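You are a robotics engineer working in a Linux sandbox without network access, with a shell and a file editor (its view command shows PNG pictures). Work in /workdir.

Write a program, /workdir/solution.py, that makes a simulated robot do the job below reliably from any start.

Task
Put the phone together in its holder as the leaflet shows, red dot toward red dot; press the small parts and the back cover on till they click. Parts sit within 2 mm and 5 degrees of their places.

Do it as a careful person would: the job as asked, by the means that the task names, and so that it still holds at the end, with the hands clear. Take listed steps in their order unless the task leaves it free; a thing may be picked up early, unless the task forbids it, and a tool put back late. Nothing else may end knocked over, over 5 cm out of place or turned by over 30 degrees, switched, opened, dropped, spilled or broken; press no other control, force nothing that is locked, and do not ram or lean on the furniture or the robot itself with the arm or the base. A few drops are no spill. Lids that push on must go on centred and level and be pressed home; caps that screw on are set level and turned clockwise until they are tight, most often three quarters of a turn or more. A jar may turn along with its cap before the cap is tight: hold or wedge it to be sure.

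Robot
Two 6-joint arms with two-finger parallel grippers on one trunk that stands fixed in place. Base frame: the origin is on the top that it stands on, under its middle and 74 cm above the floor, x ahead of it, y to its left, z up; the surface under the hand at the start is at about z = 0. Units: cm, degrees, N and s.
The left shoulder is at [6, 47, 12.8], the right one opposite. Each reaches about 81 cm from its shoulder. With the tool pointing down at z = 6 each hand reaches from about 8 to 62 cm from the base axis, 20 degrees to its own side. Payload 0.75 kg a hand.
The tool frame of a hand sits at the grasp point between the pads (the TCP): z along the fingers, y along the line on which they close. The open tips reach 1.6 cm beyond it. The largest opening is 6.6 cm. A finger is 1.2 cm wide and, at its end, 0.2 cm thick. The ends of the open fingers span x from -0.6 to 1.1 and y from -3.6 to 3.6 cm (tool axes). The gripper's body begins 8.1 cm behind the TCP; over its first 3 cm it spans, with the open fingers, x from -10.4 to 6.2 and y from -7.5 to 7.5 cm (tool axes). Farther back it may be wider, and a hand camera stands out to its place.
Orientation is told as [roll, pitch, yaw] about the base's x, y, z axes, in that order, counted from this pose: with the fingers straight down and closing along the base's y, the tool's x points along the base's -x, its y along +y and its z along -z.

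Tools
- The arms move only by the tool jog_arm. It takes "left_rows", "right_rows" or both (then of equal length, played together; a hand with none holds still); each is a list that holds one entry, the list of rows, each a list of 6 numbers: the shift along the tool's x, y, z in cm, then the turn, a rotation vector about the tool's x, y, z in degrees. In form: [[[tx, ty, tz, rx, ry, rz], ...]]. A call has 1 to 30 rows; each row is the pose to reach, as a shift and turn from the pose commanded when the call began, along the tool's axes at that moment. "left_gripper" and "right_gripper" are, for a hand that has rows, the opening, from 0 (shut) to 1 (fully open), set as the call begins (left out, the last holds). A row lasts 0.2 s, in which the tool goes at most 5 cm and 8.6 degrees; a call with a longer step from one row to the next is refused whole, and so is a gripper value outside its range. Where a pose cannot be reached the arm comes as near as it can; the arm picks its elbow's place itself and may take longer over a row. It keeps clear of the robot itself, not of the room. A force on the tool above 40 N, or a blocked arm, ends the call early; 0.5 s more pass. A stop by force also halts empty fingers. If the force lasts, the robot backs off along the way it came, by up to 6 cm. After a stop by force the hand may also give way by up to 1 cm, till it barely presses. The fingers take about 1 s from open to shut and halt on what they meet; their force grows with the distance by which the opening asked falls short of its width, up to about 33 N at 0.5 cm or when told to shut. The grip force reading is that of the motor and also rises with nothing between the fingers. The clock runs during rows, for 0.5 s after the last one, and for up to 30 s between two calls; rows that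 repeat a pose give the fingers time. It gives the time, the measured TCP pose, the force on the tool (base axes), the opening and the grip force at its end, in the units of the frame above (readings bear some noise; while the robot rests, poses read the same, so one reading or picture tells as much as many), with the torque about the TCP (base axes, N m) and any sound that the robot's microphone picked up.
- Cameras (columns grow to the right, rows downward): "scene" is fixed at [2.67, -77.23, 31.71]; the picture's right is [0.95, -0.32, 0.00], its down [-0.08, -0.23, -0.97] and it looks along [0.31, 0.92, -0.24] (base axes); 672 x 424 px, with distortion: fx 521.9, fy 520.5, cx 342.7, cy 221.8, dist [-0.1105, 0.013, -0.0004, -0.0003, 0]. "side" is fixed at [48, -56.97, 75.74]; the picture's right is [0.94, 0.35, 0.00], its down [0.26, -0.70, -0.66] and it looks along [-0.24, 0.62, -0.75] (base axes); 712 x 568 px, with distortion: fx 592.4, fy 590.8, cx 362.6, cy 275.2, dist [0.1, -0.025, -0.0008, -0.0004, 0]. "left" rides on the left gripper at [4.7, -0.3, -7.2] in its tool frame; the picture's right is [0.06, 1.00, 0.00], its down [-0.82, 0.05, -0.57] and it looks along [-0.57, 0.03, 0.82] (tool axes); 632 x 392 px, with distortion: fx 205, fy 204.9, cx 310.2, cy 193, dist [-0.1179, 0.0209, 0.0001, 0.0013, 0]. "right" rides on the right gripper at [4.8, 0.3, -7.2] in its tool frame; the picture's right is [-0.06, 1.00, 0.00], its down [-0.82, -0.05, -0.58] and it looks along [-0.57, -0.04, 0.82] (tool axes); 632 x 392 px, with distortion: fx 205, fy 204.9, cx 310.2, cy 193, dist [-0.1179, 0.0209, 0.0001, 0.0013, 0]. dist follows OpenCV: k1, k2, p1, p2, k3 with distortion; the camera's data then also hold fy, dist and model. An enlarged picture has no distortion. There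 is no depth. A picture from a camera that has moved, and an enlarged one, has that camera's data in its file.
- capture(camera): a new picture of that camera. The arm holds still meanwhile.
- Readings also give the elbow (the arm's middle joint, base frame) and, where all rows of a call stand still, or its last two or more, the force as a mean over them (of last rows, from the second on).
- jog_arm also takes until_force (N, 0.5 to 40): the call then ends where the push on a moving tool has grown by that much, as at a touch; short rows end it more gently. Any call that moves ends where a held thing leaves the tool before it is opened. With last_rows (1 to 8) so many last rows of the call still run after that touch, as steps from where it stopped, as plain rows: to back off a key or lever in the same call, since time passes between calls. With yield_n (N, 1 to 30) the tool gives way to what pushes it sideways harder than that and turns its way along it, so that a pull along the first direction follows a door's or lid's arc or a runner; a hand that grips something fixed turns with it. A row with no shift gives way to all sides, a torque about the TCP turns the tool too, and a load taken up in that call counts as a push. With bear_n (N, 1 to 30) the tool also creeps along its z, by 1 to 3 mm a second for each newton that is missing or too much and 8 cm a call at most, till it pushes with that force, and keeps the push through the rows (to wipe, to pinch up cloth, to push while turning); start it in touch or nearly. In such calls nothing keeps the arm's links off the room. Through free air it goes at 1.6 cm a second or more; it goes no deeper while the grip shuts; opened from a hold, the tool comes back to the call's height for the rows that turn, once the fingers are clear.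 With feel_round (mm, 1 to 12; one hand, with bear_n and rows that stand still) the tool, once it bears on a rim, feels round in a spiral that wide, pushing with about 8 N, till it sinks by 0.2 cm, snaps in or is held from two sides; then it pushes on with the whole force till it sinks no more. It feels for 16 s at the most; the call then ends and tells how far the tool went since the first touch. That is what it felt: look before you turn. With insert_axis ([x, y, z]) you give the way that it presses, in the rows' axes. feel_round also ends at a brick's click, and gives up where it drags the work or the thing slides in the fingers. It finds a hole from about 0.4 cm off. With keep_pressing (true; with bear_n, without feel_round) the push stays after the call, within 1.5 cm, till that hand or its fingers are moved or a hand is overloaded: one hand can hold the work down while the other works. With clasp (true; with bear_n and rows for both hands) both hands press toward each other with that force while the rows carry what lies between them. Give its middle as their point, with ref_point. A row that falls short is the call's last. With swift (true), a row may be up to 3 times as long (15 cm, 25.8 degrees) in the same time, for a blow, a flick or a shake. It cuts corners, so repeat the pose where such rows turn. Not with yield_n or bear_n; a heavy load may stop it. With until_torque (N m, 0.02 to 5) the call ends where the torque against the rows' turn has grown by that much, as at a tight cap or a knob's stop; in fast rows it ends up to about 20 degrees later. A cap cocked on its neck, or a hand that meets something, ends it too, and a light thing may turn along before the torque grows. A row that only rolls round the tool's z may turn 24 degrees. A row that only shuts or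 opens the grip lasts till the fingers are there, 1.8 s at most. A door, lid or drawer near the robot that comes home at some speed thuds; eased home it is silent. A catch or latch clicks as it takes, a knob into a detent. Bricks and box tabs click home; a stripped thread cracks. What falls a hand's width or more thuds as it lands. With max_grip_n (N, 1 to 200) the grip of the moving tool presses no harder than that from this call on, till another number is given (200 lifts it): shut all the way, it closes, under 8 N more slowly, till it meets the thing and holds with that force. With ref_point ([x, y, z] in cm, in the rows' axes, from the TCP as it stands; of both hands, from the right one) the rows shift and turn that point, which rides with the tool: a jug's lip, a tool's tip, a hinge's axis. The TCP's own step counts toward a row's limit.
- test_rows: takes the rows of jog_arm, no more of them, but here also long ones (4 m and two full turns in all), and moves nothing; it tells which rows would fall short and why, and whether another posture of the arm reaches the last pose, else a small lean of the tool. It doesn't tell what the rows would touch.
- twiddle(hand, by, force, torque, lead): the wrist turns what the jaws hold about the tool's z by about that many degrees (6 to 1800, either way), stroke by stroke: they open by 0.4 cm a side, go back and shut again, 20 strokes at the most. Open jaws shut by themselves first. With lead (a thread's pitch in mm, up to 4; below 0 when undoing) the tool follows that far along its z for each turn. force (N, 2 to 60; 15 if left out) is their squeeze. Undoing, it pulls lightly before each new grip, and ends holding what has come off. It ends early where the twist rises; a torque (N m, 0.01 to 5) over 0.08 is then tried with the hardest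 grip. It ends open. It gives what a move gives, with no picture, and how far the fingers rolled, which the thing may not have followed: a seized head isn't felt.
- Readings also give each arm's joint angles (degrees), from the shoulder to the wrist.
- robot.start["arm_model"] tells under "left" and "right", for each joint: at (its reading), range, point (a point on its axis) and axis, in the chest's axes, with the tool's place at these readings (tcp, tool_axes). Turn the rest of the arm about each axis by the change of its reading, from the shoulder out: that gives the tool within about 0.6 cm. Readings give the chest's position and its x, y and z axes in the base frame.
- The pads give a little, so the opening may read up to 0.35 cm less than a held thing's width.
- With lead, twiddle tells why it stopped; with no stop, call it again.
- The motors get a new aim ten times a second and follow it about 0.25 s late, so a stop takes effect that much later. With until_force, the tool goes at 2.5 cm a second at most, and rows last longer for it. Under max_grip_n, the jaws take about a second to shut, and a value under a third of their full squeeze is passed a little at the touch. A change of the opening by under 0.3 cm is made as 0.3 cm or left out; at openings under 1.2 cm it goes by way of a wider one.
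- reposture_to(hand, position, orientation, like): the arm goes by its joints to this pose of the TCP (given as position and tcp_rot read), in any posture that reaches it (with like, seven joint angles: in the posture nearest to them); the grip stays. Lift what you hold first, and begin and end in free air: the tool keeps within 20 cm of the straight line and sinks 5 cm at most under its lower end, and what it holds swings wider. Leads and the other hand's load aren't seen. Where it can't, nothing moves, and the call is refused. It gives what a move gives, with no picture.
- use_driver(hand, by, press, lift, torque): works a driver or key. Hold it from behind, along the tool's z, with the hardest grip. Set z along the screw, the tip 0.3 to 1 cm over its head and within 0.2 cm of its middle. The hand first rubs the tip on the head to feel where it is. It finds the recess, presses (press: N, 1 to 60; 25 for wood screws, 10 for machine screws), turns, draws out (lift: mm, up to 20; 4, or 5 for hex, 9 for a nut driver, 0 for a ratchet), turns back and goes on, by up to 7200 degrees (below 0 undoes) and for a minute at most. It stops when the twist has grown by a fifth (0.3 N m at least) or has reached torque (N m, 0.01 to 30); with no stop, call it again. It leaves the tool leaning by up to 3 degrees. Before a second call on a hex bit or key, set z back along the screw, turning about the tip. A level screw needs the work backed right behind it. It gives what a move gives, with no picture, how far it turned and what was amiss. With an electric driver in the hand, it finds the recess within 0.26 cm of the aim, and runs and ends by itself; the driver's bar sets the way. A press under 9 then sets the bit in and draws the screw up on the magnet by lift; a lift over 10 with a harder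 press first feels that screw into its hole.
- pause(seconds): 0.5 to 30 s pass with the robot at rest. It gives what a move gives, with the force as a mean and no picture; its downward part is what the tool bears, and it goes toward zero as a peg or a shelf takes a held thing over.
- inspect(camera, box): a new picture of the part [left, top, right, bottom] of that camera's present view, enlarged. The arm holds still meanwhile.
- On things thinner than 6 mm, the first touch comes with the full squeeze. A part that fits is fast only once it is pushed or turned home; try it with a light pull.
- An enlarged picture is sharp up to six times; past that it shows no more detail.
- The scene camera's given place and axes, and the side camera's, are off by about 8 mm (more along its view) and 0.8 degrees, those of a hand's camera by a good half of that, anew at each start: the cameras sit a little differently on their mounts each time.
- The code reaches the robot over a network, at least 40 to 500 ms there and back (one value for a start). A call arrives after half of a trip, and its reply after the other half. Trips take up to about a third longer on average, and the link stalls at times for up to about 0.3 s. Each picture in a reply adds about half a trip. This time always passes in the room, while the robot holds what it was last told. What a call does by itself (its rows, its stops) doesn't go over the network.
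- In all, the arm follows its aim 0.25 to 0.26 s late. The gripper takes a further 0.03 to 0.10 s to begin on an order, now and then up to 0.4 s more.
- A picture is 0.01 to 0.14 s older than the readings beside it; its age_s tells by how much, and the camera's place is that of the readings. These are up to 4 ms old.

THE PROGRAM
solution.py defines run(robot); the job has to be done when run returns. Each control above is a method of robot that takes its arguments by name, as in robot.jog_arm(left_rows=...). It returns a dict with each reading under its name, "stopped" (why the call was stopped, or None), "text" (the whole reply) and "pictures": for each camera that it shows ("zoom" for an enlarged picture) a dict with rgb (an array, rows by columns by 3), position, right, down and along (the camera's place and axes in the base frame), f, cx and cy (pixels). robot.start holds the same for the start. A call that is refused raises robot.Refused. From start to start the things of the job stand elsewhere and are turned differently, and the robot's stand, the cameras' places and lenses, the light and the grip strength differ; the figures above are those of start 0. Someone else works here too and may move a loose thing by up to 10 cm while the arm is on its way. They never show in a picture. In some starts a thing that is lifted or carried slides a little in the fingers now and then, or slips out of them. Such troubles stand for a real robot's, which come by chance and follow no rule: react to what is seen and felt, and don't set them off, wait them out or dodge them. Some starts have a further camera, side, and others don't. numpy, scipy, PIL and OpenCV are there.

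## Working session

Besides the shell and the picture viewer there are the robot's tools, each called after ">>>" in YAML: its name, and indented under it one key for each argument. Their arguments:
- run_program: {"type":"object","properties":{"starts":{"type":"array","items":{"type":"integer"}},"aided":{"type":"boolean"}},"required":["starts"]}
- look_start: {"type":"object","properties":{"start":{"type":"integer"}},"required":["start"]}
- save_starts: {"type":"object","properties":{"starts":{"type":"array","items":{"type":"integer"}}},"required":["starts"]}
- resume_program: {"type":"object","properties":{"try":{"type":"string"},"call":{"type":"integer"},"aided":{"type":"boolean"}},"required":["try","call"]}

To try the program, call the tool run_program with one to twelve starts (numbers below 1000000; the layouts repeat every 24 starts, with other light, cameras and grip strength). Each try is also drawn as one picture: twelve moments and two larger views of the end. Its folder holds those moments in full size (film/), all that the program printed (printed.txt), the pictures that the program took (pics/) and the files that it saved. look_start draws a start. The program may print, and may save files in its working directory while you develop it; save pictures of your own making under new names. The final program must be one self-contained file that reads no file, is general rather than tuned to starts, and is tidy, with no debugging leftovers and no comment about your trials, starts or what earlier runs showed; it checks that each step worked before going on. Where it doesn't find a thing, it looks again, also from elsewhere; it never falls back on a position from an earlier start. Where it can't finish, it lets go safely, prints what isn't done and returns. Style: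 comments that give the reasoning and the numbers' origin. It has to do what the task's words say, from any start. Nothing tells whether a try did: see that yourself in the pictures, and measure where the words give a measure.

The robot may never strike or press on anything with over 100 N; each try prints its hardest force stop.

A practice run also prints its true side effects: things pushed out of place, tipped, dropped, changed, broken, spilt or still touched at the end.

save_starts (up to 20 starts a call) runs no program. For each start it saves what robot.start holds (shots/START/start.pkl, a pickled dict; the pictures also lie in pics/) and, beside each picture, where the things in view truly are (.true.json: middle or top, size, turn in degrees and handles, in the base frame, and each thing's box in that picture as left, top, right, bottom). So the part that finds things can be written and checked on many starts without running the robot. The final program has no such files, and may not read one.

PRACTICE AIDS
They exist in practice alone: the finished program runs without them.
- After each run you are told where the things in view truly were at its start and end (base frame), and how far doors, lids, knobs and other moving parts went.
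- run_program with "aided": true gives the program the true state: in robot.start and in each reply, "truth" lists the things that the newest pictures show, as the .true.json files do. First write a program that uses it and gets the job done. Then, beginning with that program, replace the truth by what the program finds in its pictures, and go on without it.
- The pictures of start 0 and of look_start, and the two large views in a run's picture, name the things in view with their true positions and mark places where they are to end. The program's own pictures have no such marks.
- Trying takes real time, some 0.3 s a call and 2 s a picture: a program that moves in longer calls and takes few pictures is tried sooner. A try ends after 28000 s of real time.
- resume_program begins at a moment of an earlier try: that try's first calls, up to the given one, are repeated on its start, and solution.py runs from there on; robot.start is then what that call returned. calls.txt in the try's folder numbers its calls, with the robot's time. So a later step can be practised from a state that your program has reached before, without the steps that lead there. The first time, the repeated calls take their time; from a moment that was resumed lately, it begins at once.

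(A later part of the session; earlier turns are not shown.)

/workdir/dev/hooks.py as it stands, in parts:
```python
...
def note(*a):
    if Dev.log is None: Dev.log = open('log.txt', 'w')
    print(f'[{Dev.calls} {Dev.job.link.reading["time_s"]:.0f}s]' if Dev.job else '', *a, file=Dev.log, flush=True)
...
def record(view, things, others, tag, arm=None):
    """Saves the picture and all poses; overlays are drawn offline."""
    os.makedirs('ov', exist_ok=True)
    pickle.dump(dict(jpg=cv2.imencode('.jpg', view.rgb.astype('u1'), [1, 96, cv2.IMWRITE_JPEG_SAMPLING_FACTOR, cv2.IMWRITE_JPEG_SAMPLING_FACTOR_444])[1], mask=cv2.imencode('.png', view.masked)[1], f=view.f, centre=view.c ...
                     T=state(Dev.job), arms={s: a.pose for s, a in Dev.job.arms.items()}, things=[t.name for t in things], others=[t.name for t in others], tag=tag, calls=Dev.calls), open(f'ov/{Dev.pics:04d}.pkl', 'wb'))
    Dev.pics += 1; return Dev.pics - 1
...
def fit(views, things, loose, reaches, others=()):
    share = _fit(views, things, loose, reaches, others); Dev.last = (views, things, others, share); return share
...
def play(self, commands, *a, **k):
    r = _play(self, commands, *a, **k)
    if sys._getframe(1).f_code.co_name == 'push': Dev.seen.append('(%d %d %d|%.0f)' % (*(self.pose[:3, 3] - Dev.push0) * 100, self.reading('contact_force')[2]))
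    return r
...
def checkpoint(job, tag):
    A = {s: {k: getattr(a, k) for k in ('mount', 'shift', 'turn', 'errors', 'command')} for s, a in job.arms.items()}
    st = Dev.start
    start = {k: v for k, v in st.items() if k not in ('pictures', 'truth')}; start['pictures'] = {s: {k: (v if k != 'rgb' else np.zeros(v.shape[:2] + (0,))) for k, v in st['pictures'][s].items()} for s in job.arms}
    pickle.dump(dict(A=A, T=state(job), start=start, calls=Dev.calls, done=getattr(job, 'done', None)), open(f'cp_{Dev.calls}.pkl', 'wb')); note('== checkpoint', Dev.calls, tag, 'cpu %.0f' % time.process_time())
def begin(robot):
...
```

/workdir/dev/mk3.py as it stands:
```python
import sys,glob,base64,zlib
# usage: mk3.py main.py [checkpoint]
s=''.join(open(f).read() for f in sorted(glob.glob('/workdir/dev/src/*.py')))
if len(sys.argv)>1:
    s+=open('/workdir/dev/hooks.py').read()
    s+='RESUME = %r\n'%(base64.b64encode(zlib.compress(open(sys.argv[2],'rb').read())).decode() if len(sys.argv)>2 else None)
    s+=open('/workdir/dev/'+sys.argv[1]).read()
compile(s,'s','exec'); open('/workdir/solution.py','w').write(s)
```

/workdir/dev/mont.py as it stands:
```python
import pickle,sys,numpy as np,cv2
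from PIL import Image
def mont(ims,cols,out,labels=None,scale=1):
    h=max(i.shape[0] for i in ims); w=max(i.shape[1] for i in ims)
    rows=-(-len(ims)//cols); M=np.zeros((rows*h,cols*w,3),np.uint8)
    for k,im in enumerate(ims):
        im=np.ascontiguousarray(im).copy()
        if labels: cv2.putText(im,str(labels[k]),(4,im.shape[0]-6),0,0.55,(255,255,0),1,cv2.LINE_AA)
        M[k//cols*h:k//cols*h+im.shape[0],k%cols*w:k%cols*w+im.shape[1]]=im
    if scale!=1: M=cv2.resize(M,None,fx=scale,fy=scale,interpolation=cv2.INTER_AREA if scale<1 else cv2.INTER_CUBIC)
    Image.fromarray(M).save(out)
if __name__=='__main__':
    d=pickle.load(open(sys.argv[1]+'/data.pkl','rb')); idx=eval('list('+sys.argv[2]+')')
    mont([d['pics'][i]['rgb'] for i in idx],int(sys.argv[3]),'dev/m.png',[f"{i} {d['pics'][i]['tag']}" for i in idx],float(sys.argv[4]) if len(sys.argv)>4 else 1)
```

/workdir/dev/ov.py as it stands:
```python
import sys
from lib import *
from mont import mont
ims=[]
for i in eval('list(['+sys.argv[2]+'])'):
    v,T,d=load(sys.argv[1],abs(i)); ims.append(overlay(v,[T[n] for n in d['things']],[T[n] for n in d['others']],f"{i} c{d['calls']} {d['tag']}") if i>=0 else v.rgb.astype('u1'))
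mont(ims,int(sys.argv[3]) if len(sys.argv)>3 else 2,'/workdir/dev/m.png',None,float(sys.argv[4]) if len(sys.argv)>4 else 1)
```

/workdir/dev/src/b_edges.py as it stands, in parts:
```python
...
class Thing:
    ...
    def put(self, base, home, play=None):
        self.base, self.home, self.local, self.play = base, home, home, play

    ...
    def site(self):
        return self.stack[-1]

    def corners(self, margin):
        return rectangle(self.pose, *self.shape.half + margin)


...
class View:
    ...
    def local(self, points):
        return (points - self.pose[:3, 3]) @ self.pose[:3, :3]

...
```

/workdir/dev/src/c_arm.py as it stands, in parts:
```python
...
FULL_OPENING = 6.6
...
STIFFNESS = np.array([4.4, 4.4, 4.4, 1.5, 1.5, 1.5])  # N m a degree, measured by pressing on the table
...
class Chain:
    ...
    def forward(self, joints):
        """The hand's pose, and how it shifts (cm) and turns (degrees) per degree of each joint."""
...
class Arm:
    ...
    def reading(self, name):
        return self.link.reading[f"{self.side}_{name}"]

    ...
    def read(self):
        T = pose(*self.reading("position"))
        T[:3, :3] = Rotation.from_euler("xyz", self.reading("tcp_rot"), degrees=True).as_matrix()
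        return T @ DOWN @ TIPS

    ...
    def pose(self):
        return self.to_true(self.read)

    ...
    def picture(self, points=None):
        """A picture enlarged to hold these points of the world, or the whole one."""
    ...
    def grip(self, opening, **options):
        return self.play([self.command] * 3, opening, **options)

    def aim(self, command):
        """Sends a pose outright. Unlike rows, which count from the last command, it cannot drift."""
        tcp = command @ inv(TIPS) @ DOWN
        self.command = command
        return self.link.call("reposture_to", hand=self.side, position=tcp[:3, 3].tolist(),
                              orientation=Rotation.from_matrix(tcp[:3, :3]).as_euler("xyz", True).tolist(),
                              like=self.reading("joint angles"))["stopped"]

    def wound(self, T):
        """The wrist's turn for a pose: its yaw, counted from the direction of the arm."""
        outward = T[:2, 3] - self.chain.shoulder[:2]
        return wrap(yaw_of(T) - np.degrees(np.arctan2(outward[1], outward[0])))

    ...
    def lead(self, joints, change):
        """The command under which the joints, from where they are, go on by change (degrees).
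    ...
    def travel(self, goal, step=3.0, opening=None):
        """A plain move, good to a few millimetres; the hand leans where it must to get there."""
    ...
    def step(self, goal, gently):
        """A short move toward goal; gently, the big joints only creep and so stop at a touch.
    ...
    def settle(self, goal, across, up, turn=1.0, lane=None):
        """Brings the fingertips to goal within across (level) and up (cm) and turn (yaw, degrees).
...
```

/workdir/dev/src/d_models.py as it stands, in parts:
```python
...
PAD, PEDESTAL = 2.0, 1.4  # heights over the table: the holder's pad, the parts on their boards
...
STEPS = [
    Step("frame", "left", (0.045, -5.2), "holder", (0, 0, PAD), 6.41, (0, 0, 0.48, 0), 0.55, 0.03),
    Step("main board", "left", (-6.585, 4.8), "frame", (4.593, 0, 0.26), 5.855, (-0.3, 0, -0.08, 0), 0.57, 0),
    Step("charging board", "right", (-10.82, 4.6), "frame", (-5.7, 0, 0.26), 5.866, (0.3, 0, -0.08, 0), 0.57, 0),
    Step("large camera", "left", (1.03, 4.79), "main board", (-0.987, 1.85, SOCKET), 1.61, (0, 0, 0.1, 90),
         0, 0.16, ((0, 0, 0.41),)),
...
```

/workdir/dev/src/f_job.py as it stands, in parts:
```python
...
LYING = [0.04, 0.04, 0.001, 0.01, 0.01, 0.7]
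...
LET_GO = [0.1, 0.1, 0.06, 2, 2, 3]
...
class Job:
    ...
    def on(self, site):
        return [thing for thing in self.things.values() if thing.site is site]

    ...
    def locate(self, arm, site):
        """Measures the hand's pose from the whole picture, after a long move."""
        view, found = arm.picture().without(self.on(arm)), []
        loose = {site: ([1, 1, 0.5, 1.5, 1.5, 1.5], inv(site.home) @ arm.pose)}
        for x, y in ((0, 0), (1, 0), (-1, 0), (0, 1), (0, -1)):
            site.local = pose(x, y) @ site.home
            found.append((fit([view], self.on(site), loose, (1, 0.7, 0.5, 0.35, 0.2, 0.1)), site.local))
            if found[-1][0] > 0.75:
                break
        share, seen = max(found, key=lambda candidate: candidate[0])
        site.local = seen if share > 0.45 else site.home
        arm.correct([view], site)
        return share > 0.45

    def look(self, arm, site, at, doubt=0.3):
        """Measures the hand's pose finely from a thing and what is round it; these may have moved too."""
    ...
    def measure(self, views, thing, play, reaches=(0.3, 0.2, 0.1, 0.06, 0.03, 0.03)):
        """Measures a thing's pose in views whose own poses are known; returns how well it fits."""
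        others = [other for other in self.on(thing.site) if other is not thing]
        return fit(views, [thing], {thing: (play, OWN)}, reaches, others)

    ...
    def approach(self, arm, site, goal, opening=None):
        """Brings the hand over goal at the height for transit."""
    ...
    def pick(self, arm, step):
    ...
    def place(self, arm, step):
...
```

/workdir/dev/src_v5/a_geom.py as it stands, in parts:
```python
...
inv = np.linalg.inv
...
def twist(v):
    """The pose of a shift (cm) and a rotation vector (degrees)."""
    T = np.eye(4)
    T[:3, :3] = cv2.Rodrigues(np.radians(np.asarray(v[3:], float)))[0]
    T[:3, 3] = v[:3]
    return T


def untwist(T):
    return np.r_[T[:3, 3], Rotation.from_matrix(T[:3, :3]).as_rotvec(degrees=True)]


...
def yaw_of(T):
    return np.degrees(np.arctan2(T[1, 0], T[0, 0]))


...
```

```bash
cd /workdir/dev; grep -h checkpoint ../runs/052_start0/log.txt ../runs/054_start0/log.txt ../runs/057_start0/log.txt; cat > r4.py <<'EOF'
def run(robot):
    job=begin(robot); h=job.holder; part=job.things['connector strip']; step=STEPS[9]
    b,a=job.arms['right'],job.arms['left']
    m=STEPS[1]; m.seat='holder'; m.place=(4.0,0,PAD+0.055); m.ledge=0.2
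    note('picked',job.pick(a,m)); note('placed',job.place(a,m)); M=job.things['main board']
    M.put(h,M.home,[.2,.2,.01,.1,.1,2]); job.look(a,h,M); M.home=M.local; M.play=LYING
    step.seat='main board'; step.place=(-1.63-4.06,0.296,0.66-0.253); step.ledge=-0.3; step.drop=0.2
    note('picked',job.pick(b,step)); checkpoint(job,'in hand')
    note('placed',job.place(b,step)); checkpoint(job,'laid')
    job.approach(a,h,part.pose@pose(4.06,0,3,0),FULL_OPENING)
    def shots(tag):
        note('shot',tag,record(a.picture(part.corners(0.6)),job.on(h),[],tag),a.pose[:3,3],a.reading('contact_force'))
    for x,lean,yaw,opening in ((4.06,0,0,0),(2,0,0,0),(0,0,0,0)):
        F=M.pose
        hand=min((pose(x,0,0.038,yaw+f) for f in (0,180)),key=lambda T:abs(a.wound(part.pose@T)))@twist([0,0,0,0,lean,0])
        P=F@pose(*part.local[:2,3],0.73-0.253,yaw_of(part.local))
        a.travel(pose(z=3)@P@hand,2); a.aim(a.command); job.locate(a,h); a.travel(pose(z=1.2)@P@hand,1); job.look(a,h,part)
        goal=P@hand; a.grip(opening,max_grip_n=15); a.settle(pose(z=0.5)@goal,0.1,0.15); job.look(a,h,part,0.1); a.settle(pose(z=0.1)@goal,0.04,0.06,lane=0.05)
        shots('free'); joints=a.joints; share=-np.degrees(a.chain.forward(joints)[1][2])/100/STIFFNESS
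        for f in (0.5,1,2,3,4,5.5,7,10,14,18,24,30,34):
            st=a.play([a.chain.forward(a.lead(joints,f*share))[0]]*4)
            note('  f',f,(untwist(inv(F)@a.pose@pose(yaw=-yaw_of(hand)))+[0,0,.253,0,0,0]).round(3),a.reading('contact_force'),st)
            if f in (1,3,7,24): shots('f%.1f'%f)
            if st or job.link.clicks: break
        a.play([a.chain.forward(a.lead(joints,s*f*share))[0] for s in (0.6,0.3,0)])
        a.travel(pose(z=2)@goal,0.7); a.grip(FULL_OPENING); job.measure([job.look(a,h,part)],part,LET_GO)
        if job.link.clicks: break
EOF
python3 mk3.py r4.py ../runs/052_start0/cp_18.pkl
```

```text
[18 26s] == checkpoint 18 pick frame cpu 1
[52 85s] == checkpoint 52 place frame cpu 2
[97 177s] == checkpoint 97 pick main board cpu 2
[125 230s] == checkpoint 125 place main board cpu 2
[206 330s] == checkpoint 206 pick charging board cpu 3
[243 414s] == checkpoint 243 place charging board cpu 3
[297 480s] == checkpoint 297 pick large camera cpu 4
[326 531s] == checkpoint 326 place large camera cpu 4
[387 606s] == checkpoint 387 press large camera cpu 5
[408 651s] == checkpoint 408 pick small camera cpu 5
[447 745s] == checkpoint 447 place small camera cpu 5
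[493 805s] == checkpoint 493 press small camera cpu 6
[513 847s] == checkpoint 513 pick shield cpu 6
[545 916s] == checkpoint 545 end cpu 7
[513 847s] == checkpoint 513 pick shield cpu 1
[541 900s] == checkpoint 541 place shield cpu 1
[604 980s] == checkpoint 604 press shield cpu 2
[619 1003s] == checkpoint 619 pick vibration motor cpu 2
[655 1072s] == checkpoint 655 place vibration motor cpu 2
[693 1134s] == checkpoint 693 press vibration motor cpu 3
[712 1175s] == checkpoint 712 pick loudspeaker cpu 3
[750 1258s] == checkpoint 750 place loudspeaker cpu 3
[784 1310s] == checkpoint 784 press loudspeaker cpu 4
[803 1348s] == checkpoint 803 pick battery cpu 4
[823 1379s] == checkpoint 823 end cpu 4
[803 1348s] == checkpoint 803 pick battery cpu 1
[841 1408s] == checkpoint 841 place battery cpu 1
[908 1502s] == checkpoint 908 pick connector strip cpu 2
[944 1565s] == checkpoint 944 place connector strip cpu 2
[946 1571s] == checkpoint 946 end cpu 2
```

>>> resume_program:
  try: "052_start0"
  call: 18

```text
start 0: the program crashed; ended at 32 s after 4 calls; force stops 0; side effects: none; picture: runs/084_start0/film.png
truly, at the start (base frame, cm): phone frame middle [28.1, 29.3, 1.8], turned -79.0 degrees; main board middle [36.6, 37.7, 1.5], turned -79.0 degrees; charging board middle [33.8, -10.2, 1.6], turned -84.0 degrees; phone battery middle [25.6, -30.5, 1.6], turned -84.0 degrees; large camera middle [38.1, 30.3, 1.6], turned -79.0 degrees; small camera middle [39.1, 24.8, 1.6], turned -79.0 degrees; loudspeaker middle [32.0, -15.8, 1.6], turned -84.0 degrees; vibration motor middle [36.8, -15.3, 1.6], turned -84.0 degrees; board shield middle [37.8, -25.9, 1.4], turned -84.0 degrees; connector strip middle [33.0, -26.3, 1.3], turned -84.0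 degrees; back cover middle [24.2, -16.8, 1.5], turned -84.0 degrees; blue parts board middle [30.3, -21.4, 0.7], turned -84.0 degrees; blue parts board middle [33.2, 30.4, 0.7], turned -79.0 degrees; leaflet middle [62.0, 4.0, 13.3], turned -87.0 degrees
truly, at the end (base frame, cm): phone frame middle [28.1, 29.3, 1.8], turned -79.0 degrees; main board middle [36.6, 37.7, 1.5], turned -79.0 degrees; charging board middle [33.8, -10.2, 1.6], turned -84.0 degrees; phone battery middle [25.6, -30.5, 1.6], turned -84.0 degrees; large camera middle [38.1, 30.3, 1.6], turned -79.0 degrees; small camera middle [39.1, 24.8, 1.6], turned -79.0 degrees; loudspeaker middle [32.0, -15.8, 1.6], turned -84.0 degrees; vibration motor middle [36.8, -15.3, 1.6], turned -84.0 degrees; board shield middle [37.8, -25.9, 1.4], turned -84.0 degrees; connector strip middle [33.0, -26.3, 1.3], turned -84.0 degrees; back cover middle [24.2, -16.8, 1.5], turned -84.0 degrees; blue parts board middle [33.2, 30.4, 0.7], turned -79.0 degrees; blue parts board middle [30.3, -21.4, 0.7], turned -84.0 degrees; leaflet middle [62.0, 4.0, 13.3], turned -87.0 degrees
Traceback (most recent call last):
  File "solution.py", line 1129, in run
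    note('picked',job.pick(a,m)); note('placed',job.place(a,m)); M=job.things['main board']
                  ~~~~~~~~^^^^^
  File "solution.py", line 946, in pick
    raise Trouble("board lost")
<run_path>.Trouble: board lost
```

```bash
cd /workdir/dev; cat ../runs/084_start0/log.txt; python3 ov.py 084 "0" 1 1.3
```

```text
[22 32s]   locate left left False 0 share 0.25 shift [-0.   -0.    0.03] turn [ 2.2  -3.44  0.  ]
```

View /workdir/dev/m.png

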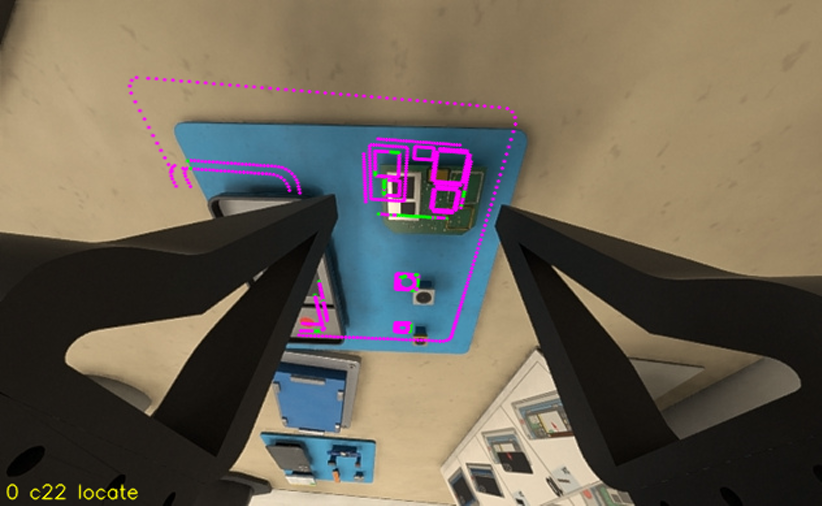

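```bash
cd /workdir/dev; python3 - <<'EOF'
s=open('src/f_job.py').read()
s=s.replace("""        for x, y in ((0, 0), (1, 0), (-1, 0), (0, 1), (0, -1)):
            site.local = pose(x, y) @ site.home
""","""        for x, y, coarse in ((0, 0, ()), (0, 0, (3, 2.5, 2, 1.4, 1)), (1, 0, ()), (-1, 0, ()), (0, 1, ()), (0, -1, ())):
            site.local = pose(x, y) @ site.home
            if coarse:
                fit([view], [site], loose, coarse)
""")
open('src/f_job.py','w').write(s)
EOF
python3 mk3.py r4.py ../runs/052_start0/cp_18.pkl
```

```text
(no output)
```

>>> resume_program:
  try: "052_start0"
  call: 18

```text
start 0: the program ran to its end; ended at 642 s after 419 calls; force stops 0; side effects: none; picture: runs/085_start0/film.png
truly, at the start (base frame, cm): phone frame middle [28.1, 29.3, 1.8], turned -79.0 degrees; main board middle [36.6, 37.7, 1.5], turned -79.0 degrees; charging board middle [33.8, -10.2, 1.6], turned -84.0 degrees; phone battery middle [25.6, -30.5, 1.6], turned -84.0 degrees; large camera middle [38.1, 30.3, 1.6], turned -79.0 degrees; small camera middle [39.1, 24.8, 1.6], turned -79.0 degrees; loudspeaker middle [32.0, -15.8, 1.6], turned -84.0 degrees; vibration motor middle [36.8, -15.3, 1.6], turned -84.0 degrees; board shield middle [37.8, -25.9, 1.4], turned -84.0 degrees; connector strip middle [33.0, -26.3, 1.3], turned -84.0 degrees; back cover middle [24.2, -16.8, 1.5], turned -84.0 degrees; blue parts board middle [30.3, -21.4, 0.7], turned -84.0 degrees; blue parts board middle [33.2, 30.4, 0.7], turned -79.0 degrees; leaflet middle [62.0, 4.0, 13.3], turned -87.0 degrees
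truly, at the end (base frame, cm): phone frame middle [28.1, 29.3, 1.8], turned -79.0 degrees; main board middle [29.0, 4.9, 2.1], turned -91.0 degrees; charging board middle [33.8, -10.3, 1.6], turned -85.0 degrees; phone battery middle [25.5, -30.5, 1.6], turned -85.0 degrees; large camera middle [38.1, 30.3, 1.6], turned -79.0 degrees; small camera middle [39.1, 24.8, 1.6], turned -79.0 degrees; loudspeaker middle [31.9, -15.9, 1.6], turned -85.0 degrees; vibration motor middle [36.7, -15.4, 1.6], turned -85.0 degrees; board shield middle [37.7, -25.9, 1.4], turned -85.0 degrees; connector strip middle [29.3, 10.3, 2.3], turned -91.0 degrees; back cover middle [24.2, -16.8, 1.5], turned -85.0 degrees; blue parts board middle [33.2, 30.4, 0.7], turned -79.0 degrees; blue parts board middle [30.2, -21.4, 0.7], turned -85.0 degrees; leaflet middle [62.0, 4.0, 13.3], turned -87.0 degrees
```

```bash
cd /workdir/dev; grep -v "trace" ../runs/085_start0/log.txt | cut -c1-200 | tail -110
```

```text
[131 235s]   settle True 5 calls [0.06 0.04] {'lane': 0.1} z 1.09 miss [0.05 0.   0.03] [ 0.2  0.1 -0.1] F [1.4, 0.3, 0.1]
[132 237s]   grip (0,) {'max_grip_n': 15} 0.87 17.3
[134 238s]   look right right 27 share 0.94 shift [ 0.05 -0.17 -0.19] turn [-1.24 -0.69  1.25] z 1.12 | conn 0.91 [-5 -3 -4]
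[137 242s]   measure connector strip in hand 28 share 0.90 off [-0.   -0.    0.    0.04  0.1   0.09] local [-0.28 -0.01 -0.28]
[137 242s] picked 0.9
[137 242s] == checkpoint 137 in hand cpu 1
[142 250s]   locate right holder True 29 share 0.94 shift [-0.03  0.28 -0.11] turn [-0.68 -1.31  2.82]
[145 253s]   measure connector strip in hand 30 share 0.91 off [ 0.01 -0.    0.    0.06  0.07  0.18] local [-0.3  -0.02 -0.28]
[145 253s]   look right holder 31 share 0.96 shift [-0.05  0.3  -0.14] turn [-0.64 -1.42  2.81] z 3.91 | main 0.94 [-1  0  1]
[147 256s]   settle True 1 calls [0.1  0.15] {} z 2.88 miss [ 0.03 -0.02  0.1 ] [-0.1  0.1  0.1] F [0.4, 2.3, 1.6]
[149 257s]   measure connector strip in hand 32 share 0.92 off [ 0.02  0.    0.    0.06 -0.05  0.17] local [-0.3  -0.02 -0.28]
[149 257s]   look right holder 33 share 0.94 shift [-0.05  0.28 -0.11] turn [-0.65 -1.42  2.9 ] z 2.97 | main 0.95 [-1  0  1]
[156 277s]   settle True 7 calls [0.06 0.06] {'lane': 0.1} z 2.50 miss [ 0.01 -0.01  0.05] [-0.1  0.1 -0.1] F [-0.8, 0.2, 1.8]
[158 279s]   measure connector strip in hand 34 share 0.94 off [ 0.01 -0.    0.01  0.07  0.42  0.25] local [-0.29 -0.02 -0.29]
[158 279s]   look right holder 35 share 0.87 shift [-0.05  0.3  -0.12] turn [-0.64 -1.42  2.9 ] z 2.52 | main 0.84 [ 7 -1  1]
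[167 287s]   settle True 9 calls [0.03 0.04 0.26] {'lane': 0.03} z 2.38 miss [ 0.01 -0.02  0.03] [0. 0. 0.] F [-0.1, 1.0, 0.0]
[169 289s]   measure connector strip in hand 36 share 0.93 off [ 0.01 -0.    0.    0.07  0.12  0.25] local [-0.29 -0.02 -0.28]
[169 289s]   look right holder 37 share 0.67 shift [-0.06  0.32 -0.11] turn [-0.63 -1.42  2.91] z 2.40 | main 0.56 [ 7 -2 -7]
[242 364s]   settle True 73 calls [0.03 0.04 0.26] {'lane': 0.03} z 2.38 miss [-0.02  0.02  0.02] [ 0.  -0.1 -0. ] F [0.2, 0.8, -0.4]
[244 365s]   measure connector strip in hand 38 share 0.88 off [-0.01  0.    0.    0.05 -0.77  0.26] local [-0.28 -0.02 -0.28]
[244 365s]   look right holder 39 share 0.69 shift [-0.06  0.31 -0.11] turn [-0.63 -1.42  2.93] z 2.40 | main 0.58 [-4  0 -8]
[272 408s]   settle True 28 calls [0.03 0.06 0.26] {'lane': 0.03} z 2.38 miss [-0.01  0.02 -0.06] [0.1 0.1 0. ] F [0.6, 0.8, -0.8]
[273 410s]   grip (1.46,) {} 1.48 0.0
[275 411s]   look right holder 40 share 0.71 shift [-0.09  0.3  -0.11] turn [-0.63 -1.44  2.94] z 2.30 | main 0.55 [-3  5 -9] | conn 0.86 [-1 -4  1]
[277 416s]   grip (6.6,) {} 6.61 0.0
[279 417s]   look right holder 41 share 0.76 shift [-0.06  0.28 -0.1 ] turn [-0.68 -1.42  2.87] z 4.42 | main 0.56 [-3  5 -8] | conn 0.84 [ 1 -3 -1]
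[279 417s]   measure connector strip in main board 42 share 1.00 off [ 0.04 -0.03 -0.06 -0.06 -2.26 -0.16] local [-5.65  0.27  0.43]
[279 417s] placed 1.0
[279 417s] == checkpoint 279 laid cpu 2
[287 431s]   locate left holder True 43 share 0.47 shift [ 0.41  0.14 -0.5 ] turn [ 2.07 -3.9  -2.54]
[290 435s]   look left holder 44 share 0.78 shift [ 0.37  0.17 -0.5 ] turn [ 2.05 -3.93 -2.72] z 3.97 | main 0.59 [-1  5 -8] | conn 1.00 [-1 -3  0]
[291 440s]   grip (0,) {'max_grip_n': 15} 0.0 17.4
[293 441s]   settle True 2 calls [0.1  0.15] {} z 3.07 miss [-0.    0.02  0.02] [ 0.   0.2 -0.1] F [2.3, -3.1, -0.7]
[295 442s]   look left holder 45 share 0.79 shift [ 0.35  0.15 -0.49] turn [ 2.05 -3.93 -2.77] z 3.11 | main 0.32 [ 0  2 -3] | conn 1.00 [ 0  4 -4]
[304 457s]   settle True 9 calls [0.04 0.06] {'lane': 0.05} z 2.67 miss [ 0.02  0.01 -0.03] [-0.1  0.2  0.1] F [0.4, -0.6, 0.2]
[306 458s] shot free 46 [29.34  6.45  2.62] [0.3, -1.5, -0.4]
[307 460s]   f 0.5 [-1.67  0.31  0.81  0.11  0.28 -0.38] [0.1, 0.8, 0.9] None
[308 462s]   f 1 [-1.67  0.29  0.78  0.    0.39 -0.47] [-0.3, 1.0, 1.1] None
[310 463s] shot f1.0 47 [29.38  6.48  2.57] [-0.6, 1.3, 3.1]
[311 465s]   f 2 [-1.64  0.31  0.74  0.11  0.28 -0.38] [0.9, -1.9, 6.1] None
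[312 466s]   f 3 [-1.63  0.3   0.76  0.01  0.19 -0.39] [0.1, -0.2, 6.0] None
[314 467s] shot f3.0 48 [29.37  6.43  2.56] [0.3, -0.1, 6.9]
[315 469s]   f 4 [-1.63  0.28  0.76 -0.09  0.18 -0.28] [-0.3, 0.8, 6.6] None
[316 471s]   f 5.5 [-1.64  0.28  0.74 -0.09  0.28 -0.28] [0.1, 0.3, 7.8] None
[317 472s]   f 7 [-1.64  0.29  0.73  0.11  0.28 -0.38] [-0.6, -0.1, 10.7] None
[319 473s] shot f7.0 49 [29.39  6.45  2.54] [-0.5, -1.0, 9.8]
[320 475s]   f 10 [-1.67  0.28  0.72  0.01  0.39 -0.37] [-0.6, 1.7, 12.0] None
[321 477s]   f 14 [-1.7   0.26  0.7   0.    0.49 -0.46] [-0.5, 1.0, 16.7] None
[322 478s]   f 18 [-1.67  0.28  0.69  0.1   0.39 -0.47] [0.3, -1.2, 22.4] None
[323 480s]   f 24 [-1.66  0.29  0.67  0.1   0.29 -0.48] [1.3, -2.2, 25.7] None
[325 481s] shot f24.0 50 [29.38  6.48  2.47] [0.4, -1.7, 26.2]
[326 483s]   f 30 [-1.68  0.29  0.66  0.1   0.3  -0.58] [0.5, -1.2, 31.4] None
[327 484s]   f 34 [-1.7   0.29  0.66  0.1   0.4  -0.57] [-0.5, 0.8, 32.9] None
[330 490s]   grip (6.6,) {} 6.57 0.1
[332 491s]   look left holder 51 share 0.77 shift [ 0.37  0.14 -0.49] turn [ 2.11 -4.   -2.66] z 4.42 | main 0.56 [-5  6 -8] | conn 1.00 [-2 -3 -1]
[332 491s]   measure connector strip in main board 52 share 1.00 off [-0.02 -0.03 -0.02 -0.1  -0.33 -0.06] local [-5.71  0.26  0.47]
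[336 495s]   locate left holder True 53 share 0.72 shift [ 0.31  0.21 -0.43] turn [ 1.89 -3.98 -2.69]
[339 499s]   look left holder 54 share 0.81 shift [ 0.31  0.2  -0.46] turn [ 1.79 -3.85 -2.96] z 3.93 | main 0.55 [-3  5 -7] | conn 0.99 [-1 -1 -2]
[340 503s]   grip (0,) {'max_grip_n': 15} 0.0 23.6
[344 507s]   settle True 4 calls [0.1  0.15] {} z 3.07 miss [ 0.06 -0.07  0.04] [ 0.  -0.2 -0.1] F [1.6, -1.9, 0.5]
[346 508s]   look left holder 55 share 0.97 shift [ 0.27  0.22 -0.47] turn [ 1.77 -3.84 -2.99] z 3.08 | main 0.00 [-1  1 -3] | conn 1.00 [-3  6 -6]
[361 545s]   settle True 15 calls [0.04 0.06] {'lane': 0.05} z 2.67 miss [-0.03  0.01 -0.04] [-0.1  0.1  0. ] F [0.3, -0.5, -0.4]
[363 546s] shot free 56 [29.28  8.54  2.64] [-0.3, -1.5, 0.1]
[364 548s]   f 0.5 [-3.69  0.26  0.79  0.01 -0.03 -0.06] [0.8, -0.3, 0.1] None
[365 550s]   f 1 [-3.76  0.24  0.74 -0.09  0.07 -0.05] [0.3, -1.3, 0.6] None
[367 551s] shot f1.0 57 [29.27  8.6   2.52] [0.4, -0.5, 1.7]
[368 552s]   f 2 [-3.77  0.23  0.69 -0.09  0.07 -0.05] [0.5, -2.0, 4.6] None
[369 554s]   f 3 [-3.78  0.25  0.69  0.12  0.07 -0.05] [-0.7, 1.2, 5.3] None
[371 555s] shot f3.0 58 [29.29  8.61  2.49] [0.2, 1.1, 4.5]
[372 557s]   f 4 [-3.83  0.23  0.69  0.01  0.28 -0.14] [-1.4, 2.7, 4.4] None
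[373 559s]   f 5.5 [-3.83  0.21  0.69  0.01  0.38 -0.13] [-1.1, 1.9, 5.5] None
[374 560s]   f 7 [-3.83  0.21  0.68  0.01  0.38 -0.13] [-1.0, -0.2, 9.2] None
[376 561s] shot f7.0 59 [29.27  8.66  2.48] [-0.3, 0.5, 9.0]
[377 563s]   f 10 [-3.83  0.23  0.67  0.01  0.28 -0.14] [0.4, 0.0, 10.7] None
[378 565s]   f 14 [-3.81  0.22  0.65  0.01  0.27 -0.04] [-0.3, 1.5, 15.9] None
[379 566s]   f 18 [-3.8   0.22  0.64  0.01  0.27 -0.04] [0.9, 0.6, 19.4] None
[380 568s]   f 24 [-3.81  0.23  0.63  0.11  0.28 -0.14] [-1.5, 0.8, 21.8] None
[382 569s] shot f24.0 60 [29.27  8.66  2.43] [-1.2, 1.5, 22.8]
[383 571s]   f 30 [-3.85  0.21  0.62  0.01  0.48 -0.13] [-1.5, 2.2, 25.9] None
[384 572s]   f 34 [-3.85  0.21  0.61 -0.09  0.49 -0.23] [-1.5, 2.8, 30.3] None
[387 578s]   grip (6.6,) {} 6.61 0.0
[389 579s]   look left holder 61 share 0.83 shift [ 0.3   0.19 -0.44] turn [ 1.77 -3.82 -2.85] z 4.53 | main 0.56 [-3  6 -7] | conn 1.00 [-4 -3 -2]
[389 579s]   measure connector strip in main board 62 share 1.00 off [-0.04 -0.03 -0.08 -0.03 -0.44 -0.24] local [-5.73  0.27  0.41]
[393 583s]   locate left holder True 63 share 0.74 shift [ 0.26  0.21 -0.42] turn [ 2.01 -3.76 -2.82]
[396 586s]   look left holder 64 share 0.83 shift [ 0.24  0.19 -0.45] turn [ 1.93 -3.67 -3.08] z 3.91 | main 0.55 [ 0  6 -6] | conn 1.00 [-9 -2 -3]
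[397 591s]   grip (0,) {'max_grip_n': 15} 0.0 16.2
[398 592s]   settle True 1 calls [0.1  0.15] {} z 3.07 miss [ 0.05 -0.01  0.06] [-0.  -0.  -0.1] F [-0.3, -0.6, 1.6]
[400 594s]   look left holder 65 share 0.94 shift [ 0.24  0.2  -0.43] turn [ 1.94 -3.65 -3.12] z 3.01 | main 0.08 [-1  1 -3] | conn 1.00 [-8  6 -6]
[409 608s]   settle True 9 calls [0.04 0.06] {'lane': 0.05} z 2.67 miss [ 0.03  0.   -0.01] [0.  0.4 0.1] F [1.7, -2.3, 0.1]
[411 609s] shot free 66 [29.29 10.55  2.66] [1.3, -1.9, -0.7]
[412 611s]   f 0.5 [-5.76  0.33  0.86  0.14  0.36 -0.28] [-2.0, 1.6, 0.9] None
[413 612s]   f 1 [-5.8   0.28  0.79  0.04  0.56 -0.26] [-1.6, 1.6, 0.9] None
[415 614s] shot f1.0 67 [29.27 10.6   2.58] [-0.6, 1.7, 0.4]
[416 615s]   f 2 [-5.76  0.3   0.76  0.14  0.46 -0.27] [-0.4, -0.1, 0.7] None
[417 617s]   f 3 [-5.77  0.3   0.71  0.14  0.46 -0.27] [0.2, -0.7, 1.4] None
[419 618s] shot f3.0 68 [29.27 10.58  2.48] [-0.3, -1.3, 0.8]
[420 620s]   f 4 [-5.89  0.2   0.65 -0.06  0.76 -0.25] [-2.3, 2.3, 3.1] None
[421 621s]   f 5.5 [-5.89  0.2   0.64 -0.06  0.76 -0.25] [-0.9, 0.8, 6.3] None
[422 623s]   f 7 [-5.86  0.22  0.63 -0.06  0.76 -0.25] [-1.2, 1.1, 8.9] None
[424 624s] shot f7.0 69 [29.23 10.66  2.43] [-0.4, 2.6, 8.5]
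[425 626s]   f 10 [-5.85  0.23  0.63 -0.06  0.76 -0.25] [-1.5, 1.3, 10.2] None
[426 628s]   f 14 [-5.84  0.25  0.61  0.14  0.56 -0.26] [0.1, -0.8, 14.5] None
[427 629s]   f 18 [-5.84  0.24  0.6   0.04  0.67 -0.36] [-0.9, 1.2, 18.0] None
[428 631s]   f 24 [-5.84  0.22  0.59  0.04  0.67 -0.36] [0.0, 1.1, 26.8] None
[430 632s] shot f24.0 70 [29.22 10.64  2.39] [-0.4, 0.8, 26.3]
[431 634s]   f 30 [-5.84  0.23  0.58  0.04  0.77 -0.35] [-3.1, 2.3, 27.5] None
[432 635s]   f 34 [-5.82  0.24  0.56  0.04  0.67 -0.36] [-1.7, 0.8, 37.6] None
[435 641s]   grip (6.6,) {} 6.61 0.1
[437 642s]   look left holder 71 share 0.82 shift [ 0.25  0.22 -0.42] turn [ 1.93 -3.74 -2.98] z 4.46 | main 0.55 [-4  8 -5] | conn 0.98 [-11  -4  -3]
[437 642s]   measure connector strip in main board 72 share 0.98 off [-0.11 -0.04 -0.04 -0.08 -0.63 -0.31] local [-5.8   0.26  0.45]
```

```bash
cd /workdir/dev; cat > r5.py <<'EOF'
def run(robot):
    job=begin(robot); h=job.holder; part=job.things['connector strip']; step=STEPS[9]
    b,a=job.arms['right'],job.arms['left']
    M=job.things['frame']; M.put(h,pose(z=2.058),LYING)
    step.place=(-1.093,0.295,0.72)
    note('picked',job.pick(b,step)); checkpoint(job,'in hand')
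    note('placed',job.place(b,step)); checkpoint(job,'laid')
    job.approach(a,h,part.pose@pose(0,0,3,0),FULL_OPENING)
    def shots(tag):
        note('shot',tag,record(a.picture(part.corners(0.6)),job.on(h),[],tag),a.pose[:3,3],a.reading('contact_force'))
    for x,lean,yaw,opening in ((0,0,0,0),(4.06,0,0,0),(-4.06,0,0,0)):
        F=M.pose
        hand=min((pose(x,0,0.038,yaw+f) for f in (0,180)),key=lambda T:abs(a.wound(part.pose@T)))@twist([0,0,0,0,lean,0])
        P=F@pose(*part.local[:2,3],0.78,yaw_of(part.local))
        a.travel(pose(z=3)@P@hand,2); a.aim(a.command); job.locate(a,h); a.travel(pose(z=1.2)@P@hand,1); job.look(a,h,part)
        goal=P@hand; a.grip(opening,max_grip_n=15); a.settle(pose(z=0.5)@goal,0.1,0.15); job.look(a,h,part,0.1); a.settle(pose(z=0.1)@goal,0.04,0.06,lane=0.05)
        shots('free'); joints=a.joints; share=-np.degrees(a.chain.forward(joints)[1][2])/100/STIFFNESS
        for f in (0.5,1,2,3,4,5.5,7,8.5,10,12,14,18,24,30,34):
            st=a.play([a.chain.forward(a.lead(joints,f*share))[0]]*4)
            note('  f',f,(untwist(inv(F)@a.pose@pose(yaw=-yaw_of(hand)))).round(3),a.reading('contact_force'),st)
            if f in (1,3,7,24): shots('f%.1f'%f)
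            if st or job.link.clicks: break
        a.play([a.chain.forward(a.lead(joints,s*f*share))[0] for s in (0.6,0.3,0)])
        a.travel(pose(z=2)@goal,0.7); a.grip(FULL_OPENING); job.measure([job.look(a,h,part)],part,LET_GO)
        if job.link.clicks: break
EOF
python3 mk3.py r5.py ../runs/052_start0/cp_97.pkl
```

```text
(no output)
```

>>> resume_program:
  try: "052_start0"
  call: 97

```text
start 0: the program crashed; ended at 254 s after 38 calls; force stops 0; side effects: sp frame is still touched; sp flex is still touched; picture: runs/086_start0/film.png
truly, at the start (base frame, cm): phone frame middle [28.1, 29.3, 1.8], turned -79.0 degrees; main board middle [36.6, 37.7, 1.5], turned -79.0 degrees; charging board middle [33.8, -10.2, 1.6], turned -84.0 degrees; phone battery middle [25.6, -30.5, 1.6], turned -84.0 degrees; large camera middle [38.1, 30.3, 1.6], turned -79.0 degrees; small camera middle [39.1, 24.8, 1.6], turned -79.0 degrees; loudspeaker middle [32.0, -15.8, 1.6], turned -84.0 degrees; vibration motor middle [36.8, -15.3, 1.6], turned -84.0 degrees; board shield middle [37.8, -25.9, 1.4], turned -84.0 degrees; connector strip middle [33.0, -26.3, 1.3], turned -84.0 degrees; back cover middle [24.2, -16.8, 1.5], turned -84.0 degrees; blue parts board middle [30.3, -21.4, 0.7], turned -84.0 degrees; blue parts board middle [33.2, 30.4, 0.7], turned -79.0 degrees; leaflet middle [62.0, 4.0, 13.3], turned -87.0 degrees
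truly, at the end (base frame, cm): phone frame middle [28.0, 42.2, 22.2], turned 1.0 degrees; main board middle [36.6, 37.7, 1.5], turned -79.0 degrees; charging board middle [33.8, -10.3, 1.6], turned -85.0 degrees; phone battery middle [25.4, -30.5, 1.6], turned -85.0 degrees; large camera middle [38.1, 30.3, 1.6], turned -79.0 degrees; small camera middle [39.1, 24.8, 1.6], turned -79.0 degrees; loudspeaker middle [31.9, -15.9, 1.6], turned -85.0 degrees; vibration motor middle [36.6, -15.4, 1.6], turned -85.0 degrees; board shield middle [37.6, -25.9, 1.4], turned -85.0 degrees; connector strip middle [29.2, 9.2, 5.2], turned -89.0 degrees; back cover middle [24.1, -16.8, 1.5], turned -85.0 degrees; blue parts board middle [33.2, 30.4, 0.7], turned -79.0 degrees; blue parts board middle [30.2, -21.4, 0.7], turned -85.0 degrees; leaflet middle [62.0, 4.0, 13.3], turned -87.0 degrees
Traceback (most recent call last):
  File "solution.py", line 1133, in run
    note('placed',job.place(b,step)); checkpoint(job,'laid')
                  ~~~~~~~~~^^^^^^^^
  File "solution.py", line 985, in place
    raise Trouble("holder lost")
<run_path>.Trouble: holder lost
```

```bash
cd /workdir/dev; grep -E "  f |REPLY|measure connector strip in frame|checkpoint" ../runs/086_start0/log.txt | cut -c1-200 | tail -70
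```

```text
[130 246s] == checkpoint 130 in hand cpu 1
```

```bash
cd /workdir/dev; grep -v trace ../runs/086_start0/log.txt | cut -c1-200 | head -30; sed -n 88,104p ../runs/052_start0/calls.txt | cut -c1-200; echo; sed -n 88,104p ../runs/086_start0/calls.txt | cut -c1-200; grep -v trace ../runs/052_start0/log.txt | sed -n '/^\[8[0-9] /,/^\[10[0-9] /p' | cut -c1-200
```

```text
[103 194s]   locate right right True 0 share 0.86 shift [ 0.09 -0.22 -0.14] turn [-1.25 -0.85  1.07]
[106 197s]   look right right 1 share 1.00 shift [ 0.08 -0.19 -0.17] turn [-1.23 -0.68  1.15] z 2.99 | conn 1.00 [0 0 0]
[106 197s]   measure connector strip in right 2 share 1.00 off [ 0.    0.   -0.   -0.   -0.    0.02] local [5.2 2.2 1.4]
[108 200s]   settle True 2 calls [0.1  0.15] {} z 2.04 miss [ 0.06 -0.04 -0.05] [-0.1  0.2  0.1] F [-0.6, 0.0, 0.8]
[110 201s]   look right right 3 share 1.00 shift [ 0.06 -0.18 -0.16] turn [-1.21 -0.68  1.18] z 1.95 | conn 1.00 [0 0 0]
[120 233s]   settle True 10 calls [0.1  0.08] {'lane': 0.15} z 1.18 miss [-0.05 -0.02  0.05] [ 0.5  0.3 -0.2] F [-1.1, 0.2, 1.0]
[121 233s]   look right right 4 share 1.00 shift [ 0.08 -0.18 -0.14] turn [-1.21 -0.68  1.22] z 1.25 | conn 1.00 [0 0 0]
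[124 239s]   settle True 3 calls [0.06 0.04] {'lane': 0.1} z 1.08 miss [-0.03 -0.04  0.03] [0.5 0.3 0. ] F [-0.2, 0.9, 1.5]
[125 241s]   grip (0,) {'max_grip_n': 15} 0.91 17.8
[127 242s]   look right right 5 share 1.00 shift [ 0.08 -0.16 -0.15] turn [-1.21 -0.67  1.23] z 1.06 | conn 1.00 [-2 -7  0]
[130 246s]   measure connector strip in hand 6 share 1.00 off [ 0.03 -0.01 -0.02  0.06 -0.48 -0.04] local [-0.33 -0.01 -0.32]
[130 246s] picked 1.0
[130 246s] == checkpoint 130 in hand cpu 1
[135 253s]   locate right holder False 7 share 0.27 shift [0.05 0.78 0.28] turn [-1.54 -1.64  2.04]
88 159.6 s reposture_to
89 160.6 s reposture_to
90 164.3 s pause
91 165.2 s reposture_to
92 166.2 s reposture_to
93 169.9 s pause
94 173.6 s pause
95 175.3 s jog_arm
96 176.6 s jog_arm
97 176.8 s inspect
98 178.3 s jog_arm
99 181.6 s jog_arm
100 182.5 s reposture_to
101 182.8 s inspect
102 184.7 s jog_arm
103 184.9 s inspect
104 186.0 s reposture_to

88 164.9 s reposture_to
89 165.9 s reposture_to
90 169.6 s pause
91 170.5 s reposture_to
92 171.4 s reposture_to
93 175.2 s pause
94 178.9 s pause
95 180.6 s jog_arm
96 181.9 s jog_arm
97 182.1 s inspect
98 183.7 s jog_arm
99 187.6 s jog_arm
100 192.0 s jog_arm
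101 192.9 s reposture_to
102 194.1 s pause
103 194.3 s inspect
104 196.2 s jog_arm
[80 139s]   grip (6.6,) {} 6.61 0.0
[81 139s]   look left holder 22 share 0.91 shift [ 0.3   0.2  -0.45] turn [ 1.91 -3.59 -3.01] z 2.56 | fram 0.96 [1 2 0]
[94 174s]   settle True 13 calls [0.1  0.08] {'lane': 0.07} z 3.01 miss [-0.02 -0.04 -0.03] [-0.1 -0.1 -0.1] F [0.1, -0.5, -0.3]
[96 177s]   grip (6.6,) {} 6.61 0.1
[97 177s]   look left holder 23 share 0.93 shift [ 0.32  0.19 -0.45] turn [ 1.87 -3.65 -2.88] z 4.24 | fram 0.98 [1 2 0]
[97 177s]   measure frame in holder 24 share 0.98 off [ 0.01  0.02  0.04  0.09 -0.03  0.02] local [0.01 0.02 2.04]
[97 177s] placed 0.9820143884892086
[97 177s] == checkpoint 97 pick main board cpu 2
[101 182s]   locate left left True 25 share 0.83 shift [-1.02  0.81 -0.11] turn [ 3.47 -1.59 -3.  ]
```

View /workdir/runs/086_start0/film.png

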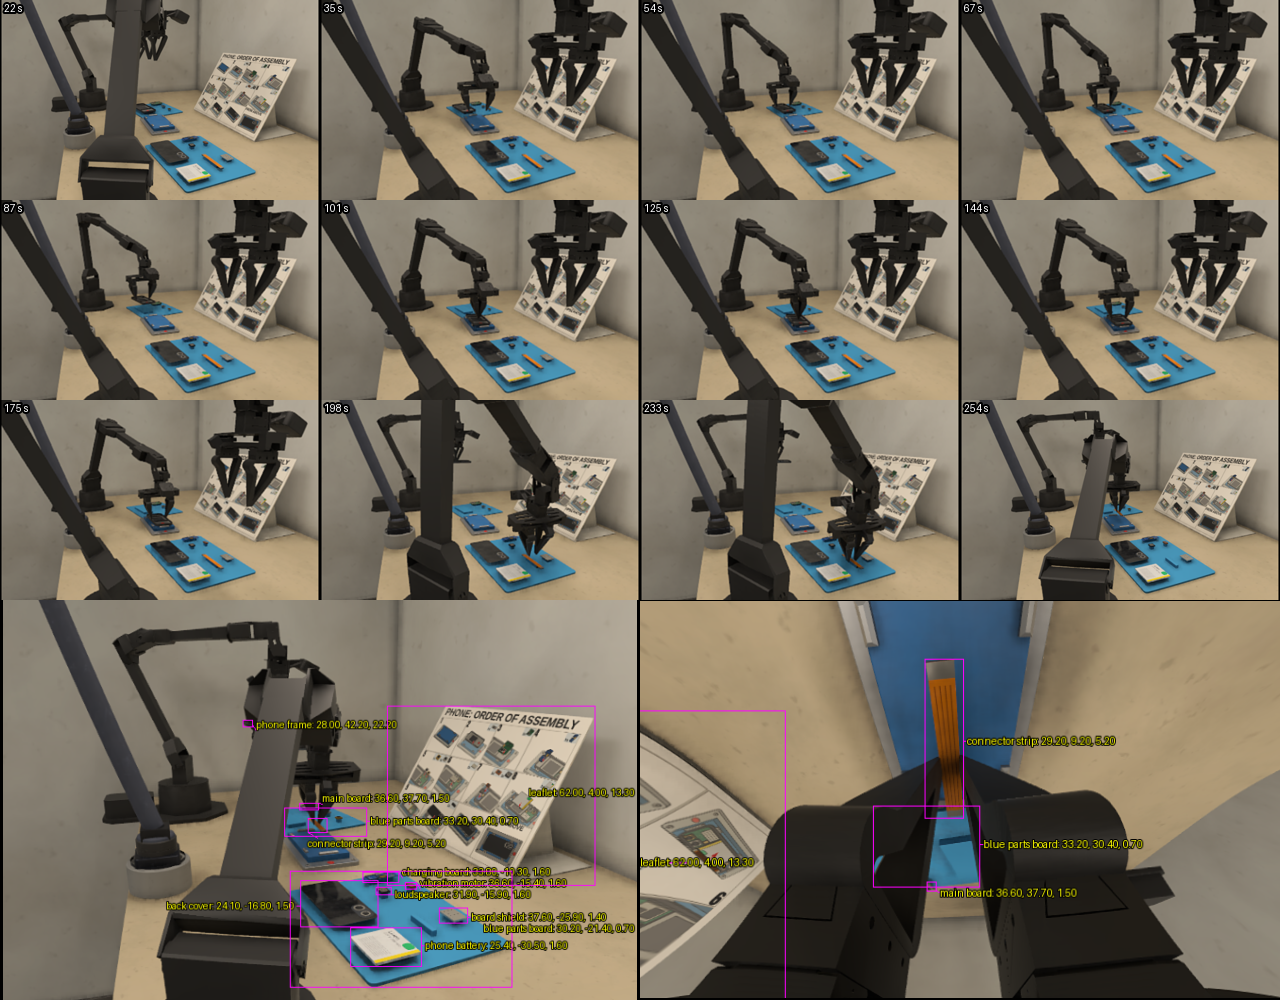

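```bash
cd /workdir/runs/086_start0; ls film pics | head -70; cat printed.txt | head; diff <(cut -d' ' -f1,2,4 calls.txt | head -97) <(cut -d' ' -f1,2,4 ../052_start0/calls.txt | head -97) | head -20
```

```text
film:
00_22s.png
01_35s.png
02_54s.png
03_67s.png
04_87s.png
05_101s.png
06_125s.png
07_144s.png
08_175s.png
09_198s.png
10_233s.png
11_254s.png

pics:
123_zoom.json
123_zoom.png
130_zoom.json
130_zoom.png
133_zoom.json
133_zoom.png
138_zoom.json
138_zoom.png
152_zoom.json
152_zoom.png
158_zoom.json
158_zoom.png
162_zoom.json
162_zoom.png
167_zoom.json
167_zoom.png
Traceback (most recent call last):
  File "solution.py", line 1133, in run
    note('placed',job.place(b,step)); checkpoint(job,'laid')
                  ~~~~~~~~~^^^^^^^^
  File "solution.py", line 985, in place
    raise Trouble("holder lost")
54,97c54,97
< 54 89.7 jog_arm
< 55 90.7 reposture_to
< 56 92.4 jog_arm
< 57 93.3 reposture_to
< 58 93.5 inspect
< 59 97.3 pause
< 60 101.0 pause
< 61 104.7 pause
< 62 108.5 pause
< 63 109.4 reposture_to
< 64 113.1 pause
< 65 116.8 pause
< 66 117.7 reposture_to
< 67 121.4 pause
< 68 121.6 inspect
< 69 125.5 pause
< 70 129.2 pause
< 71 130.1 reposture_to
< 72 131.1 reposture_to
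```

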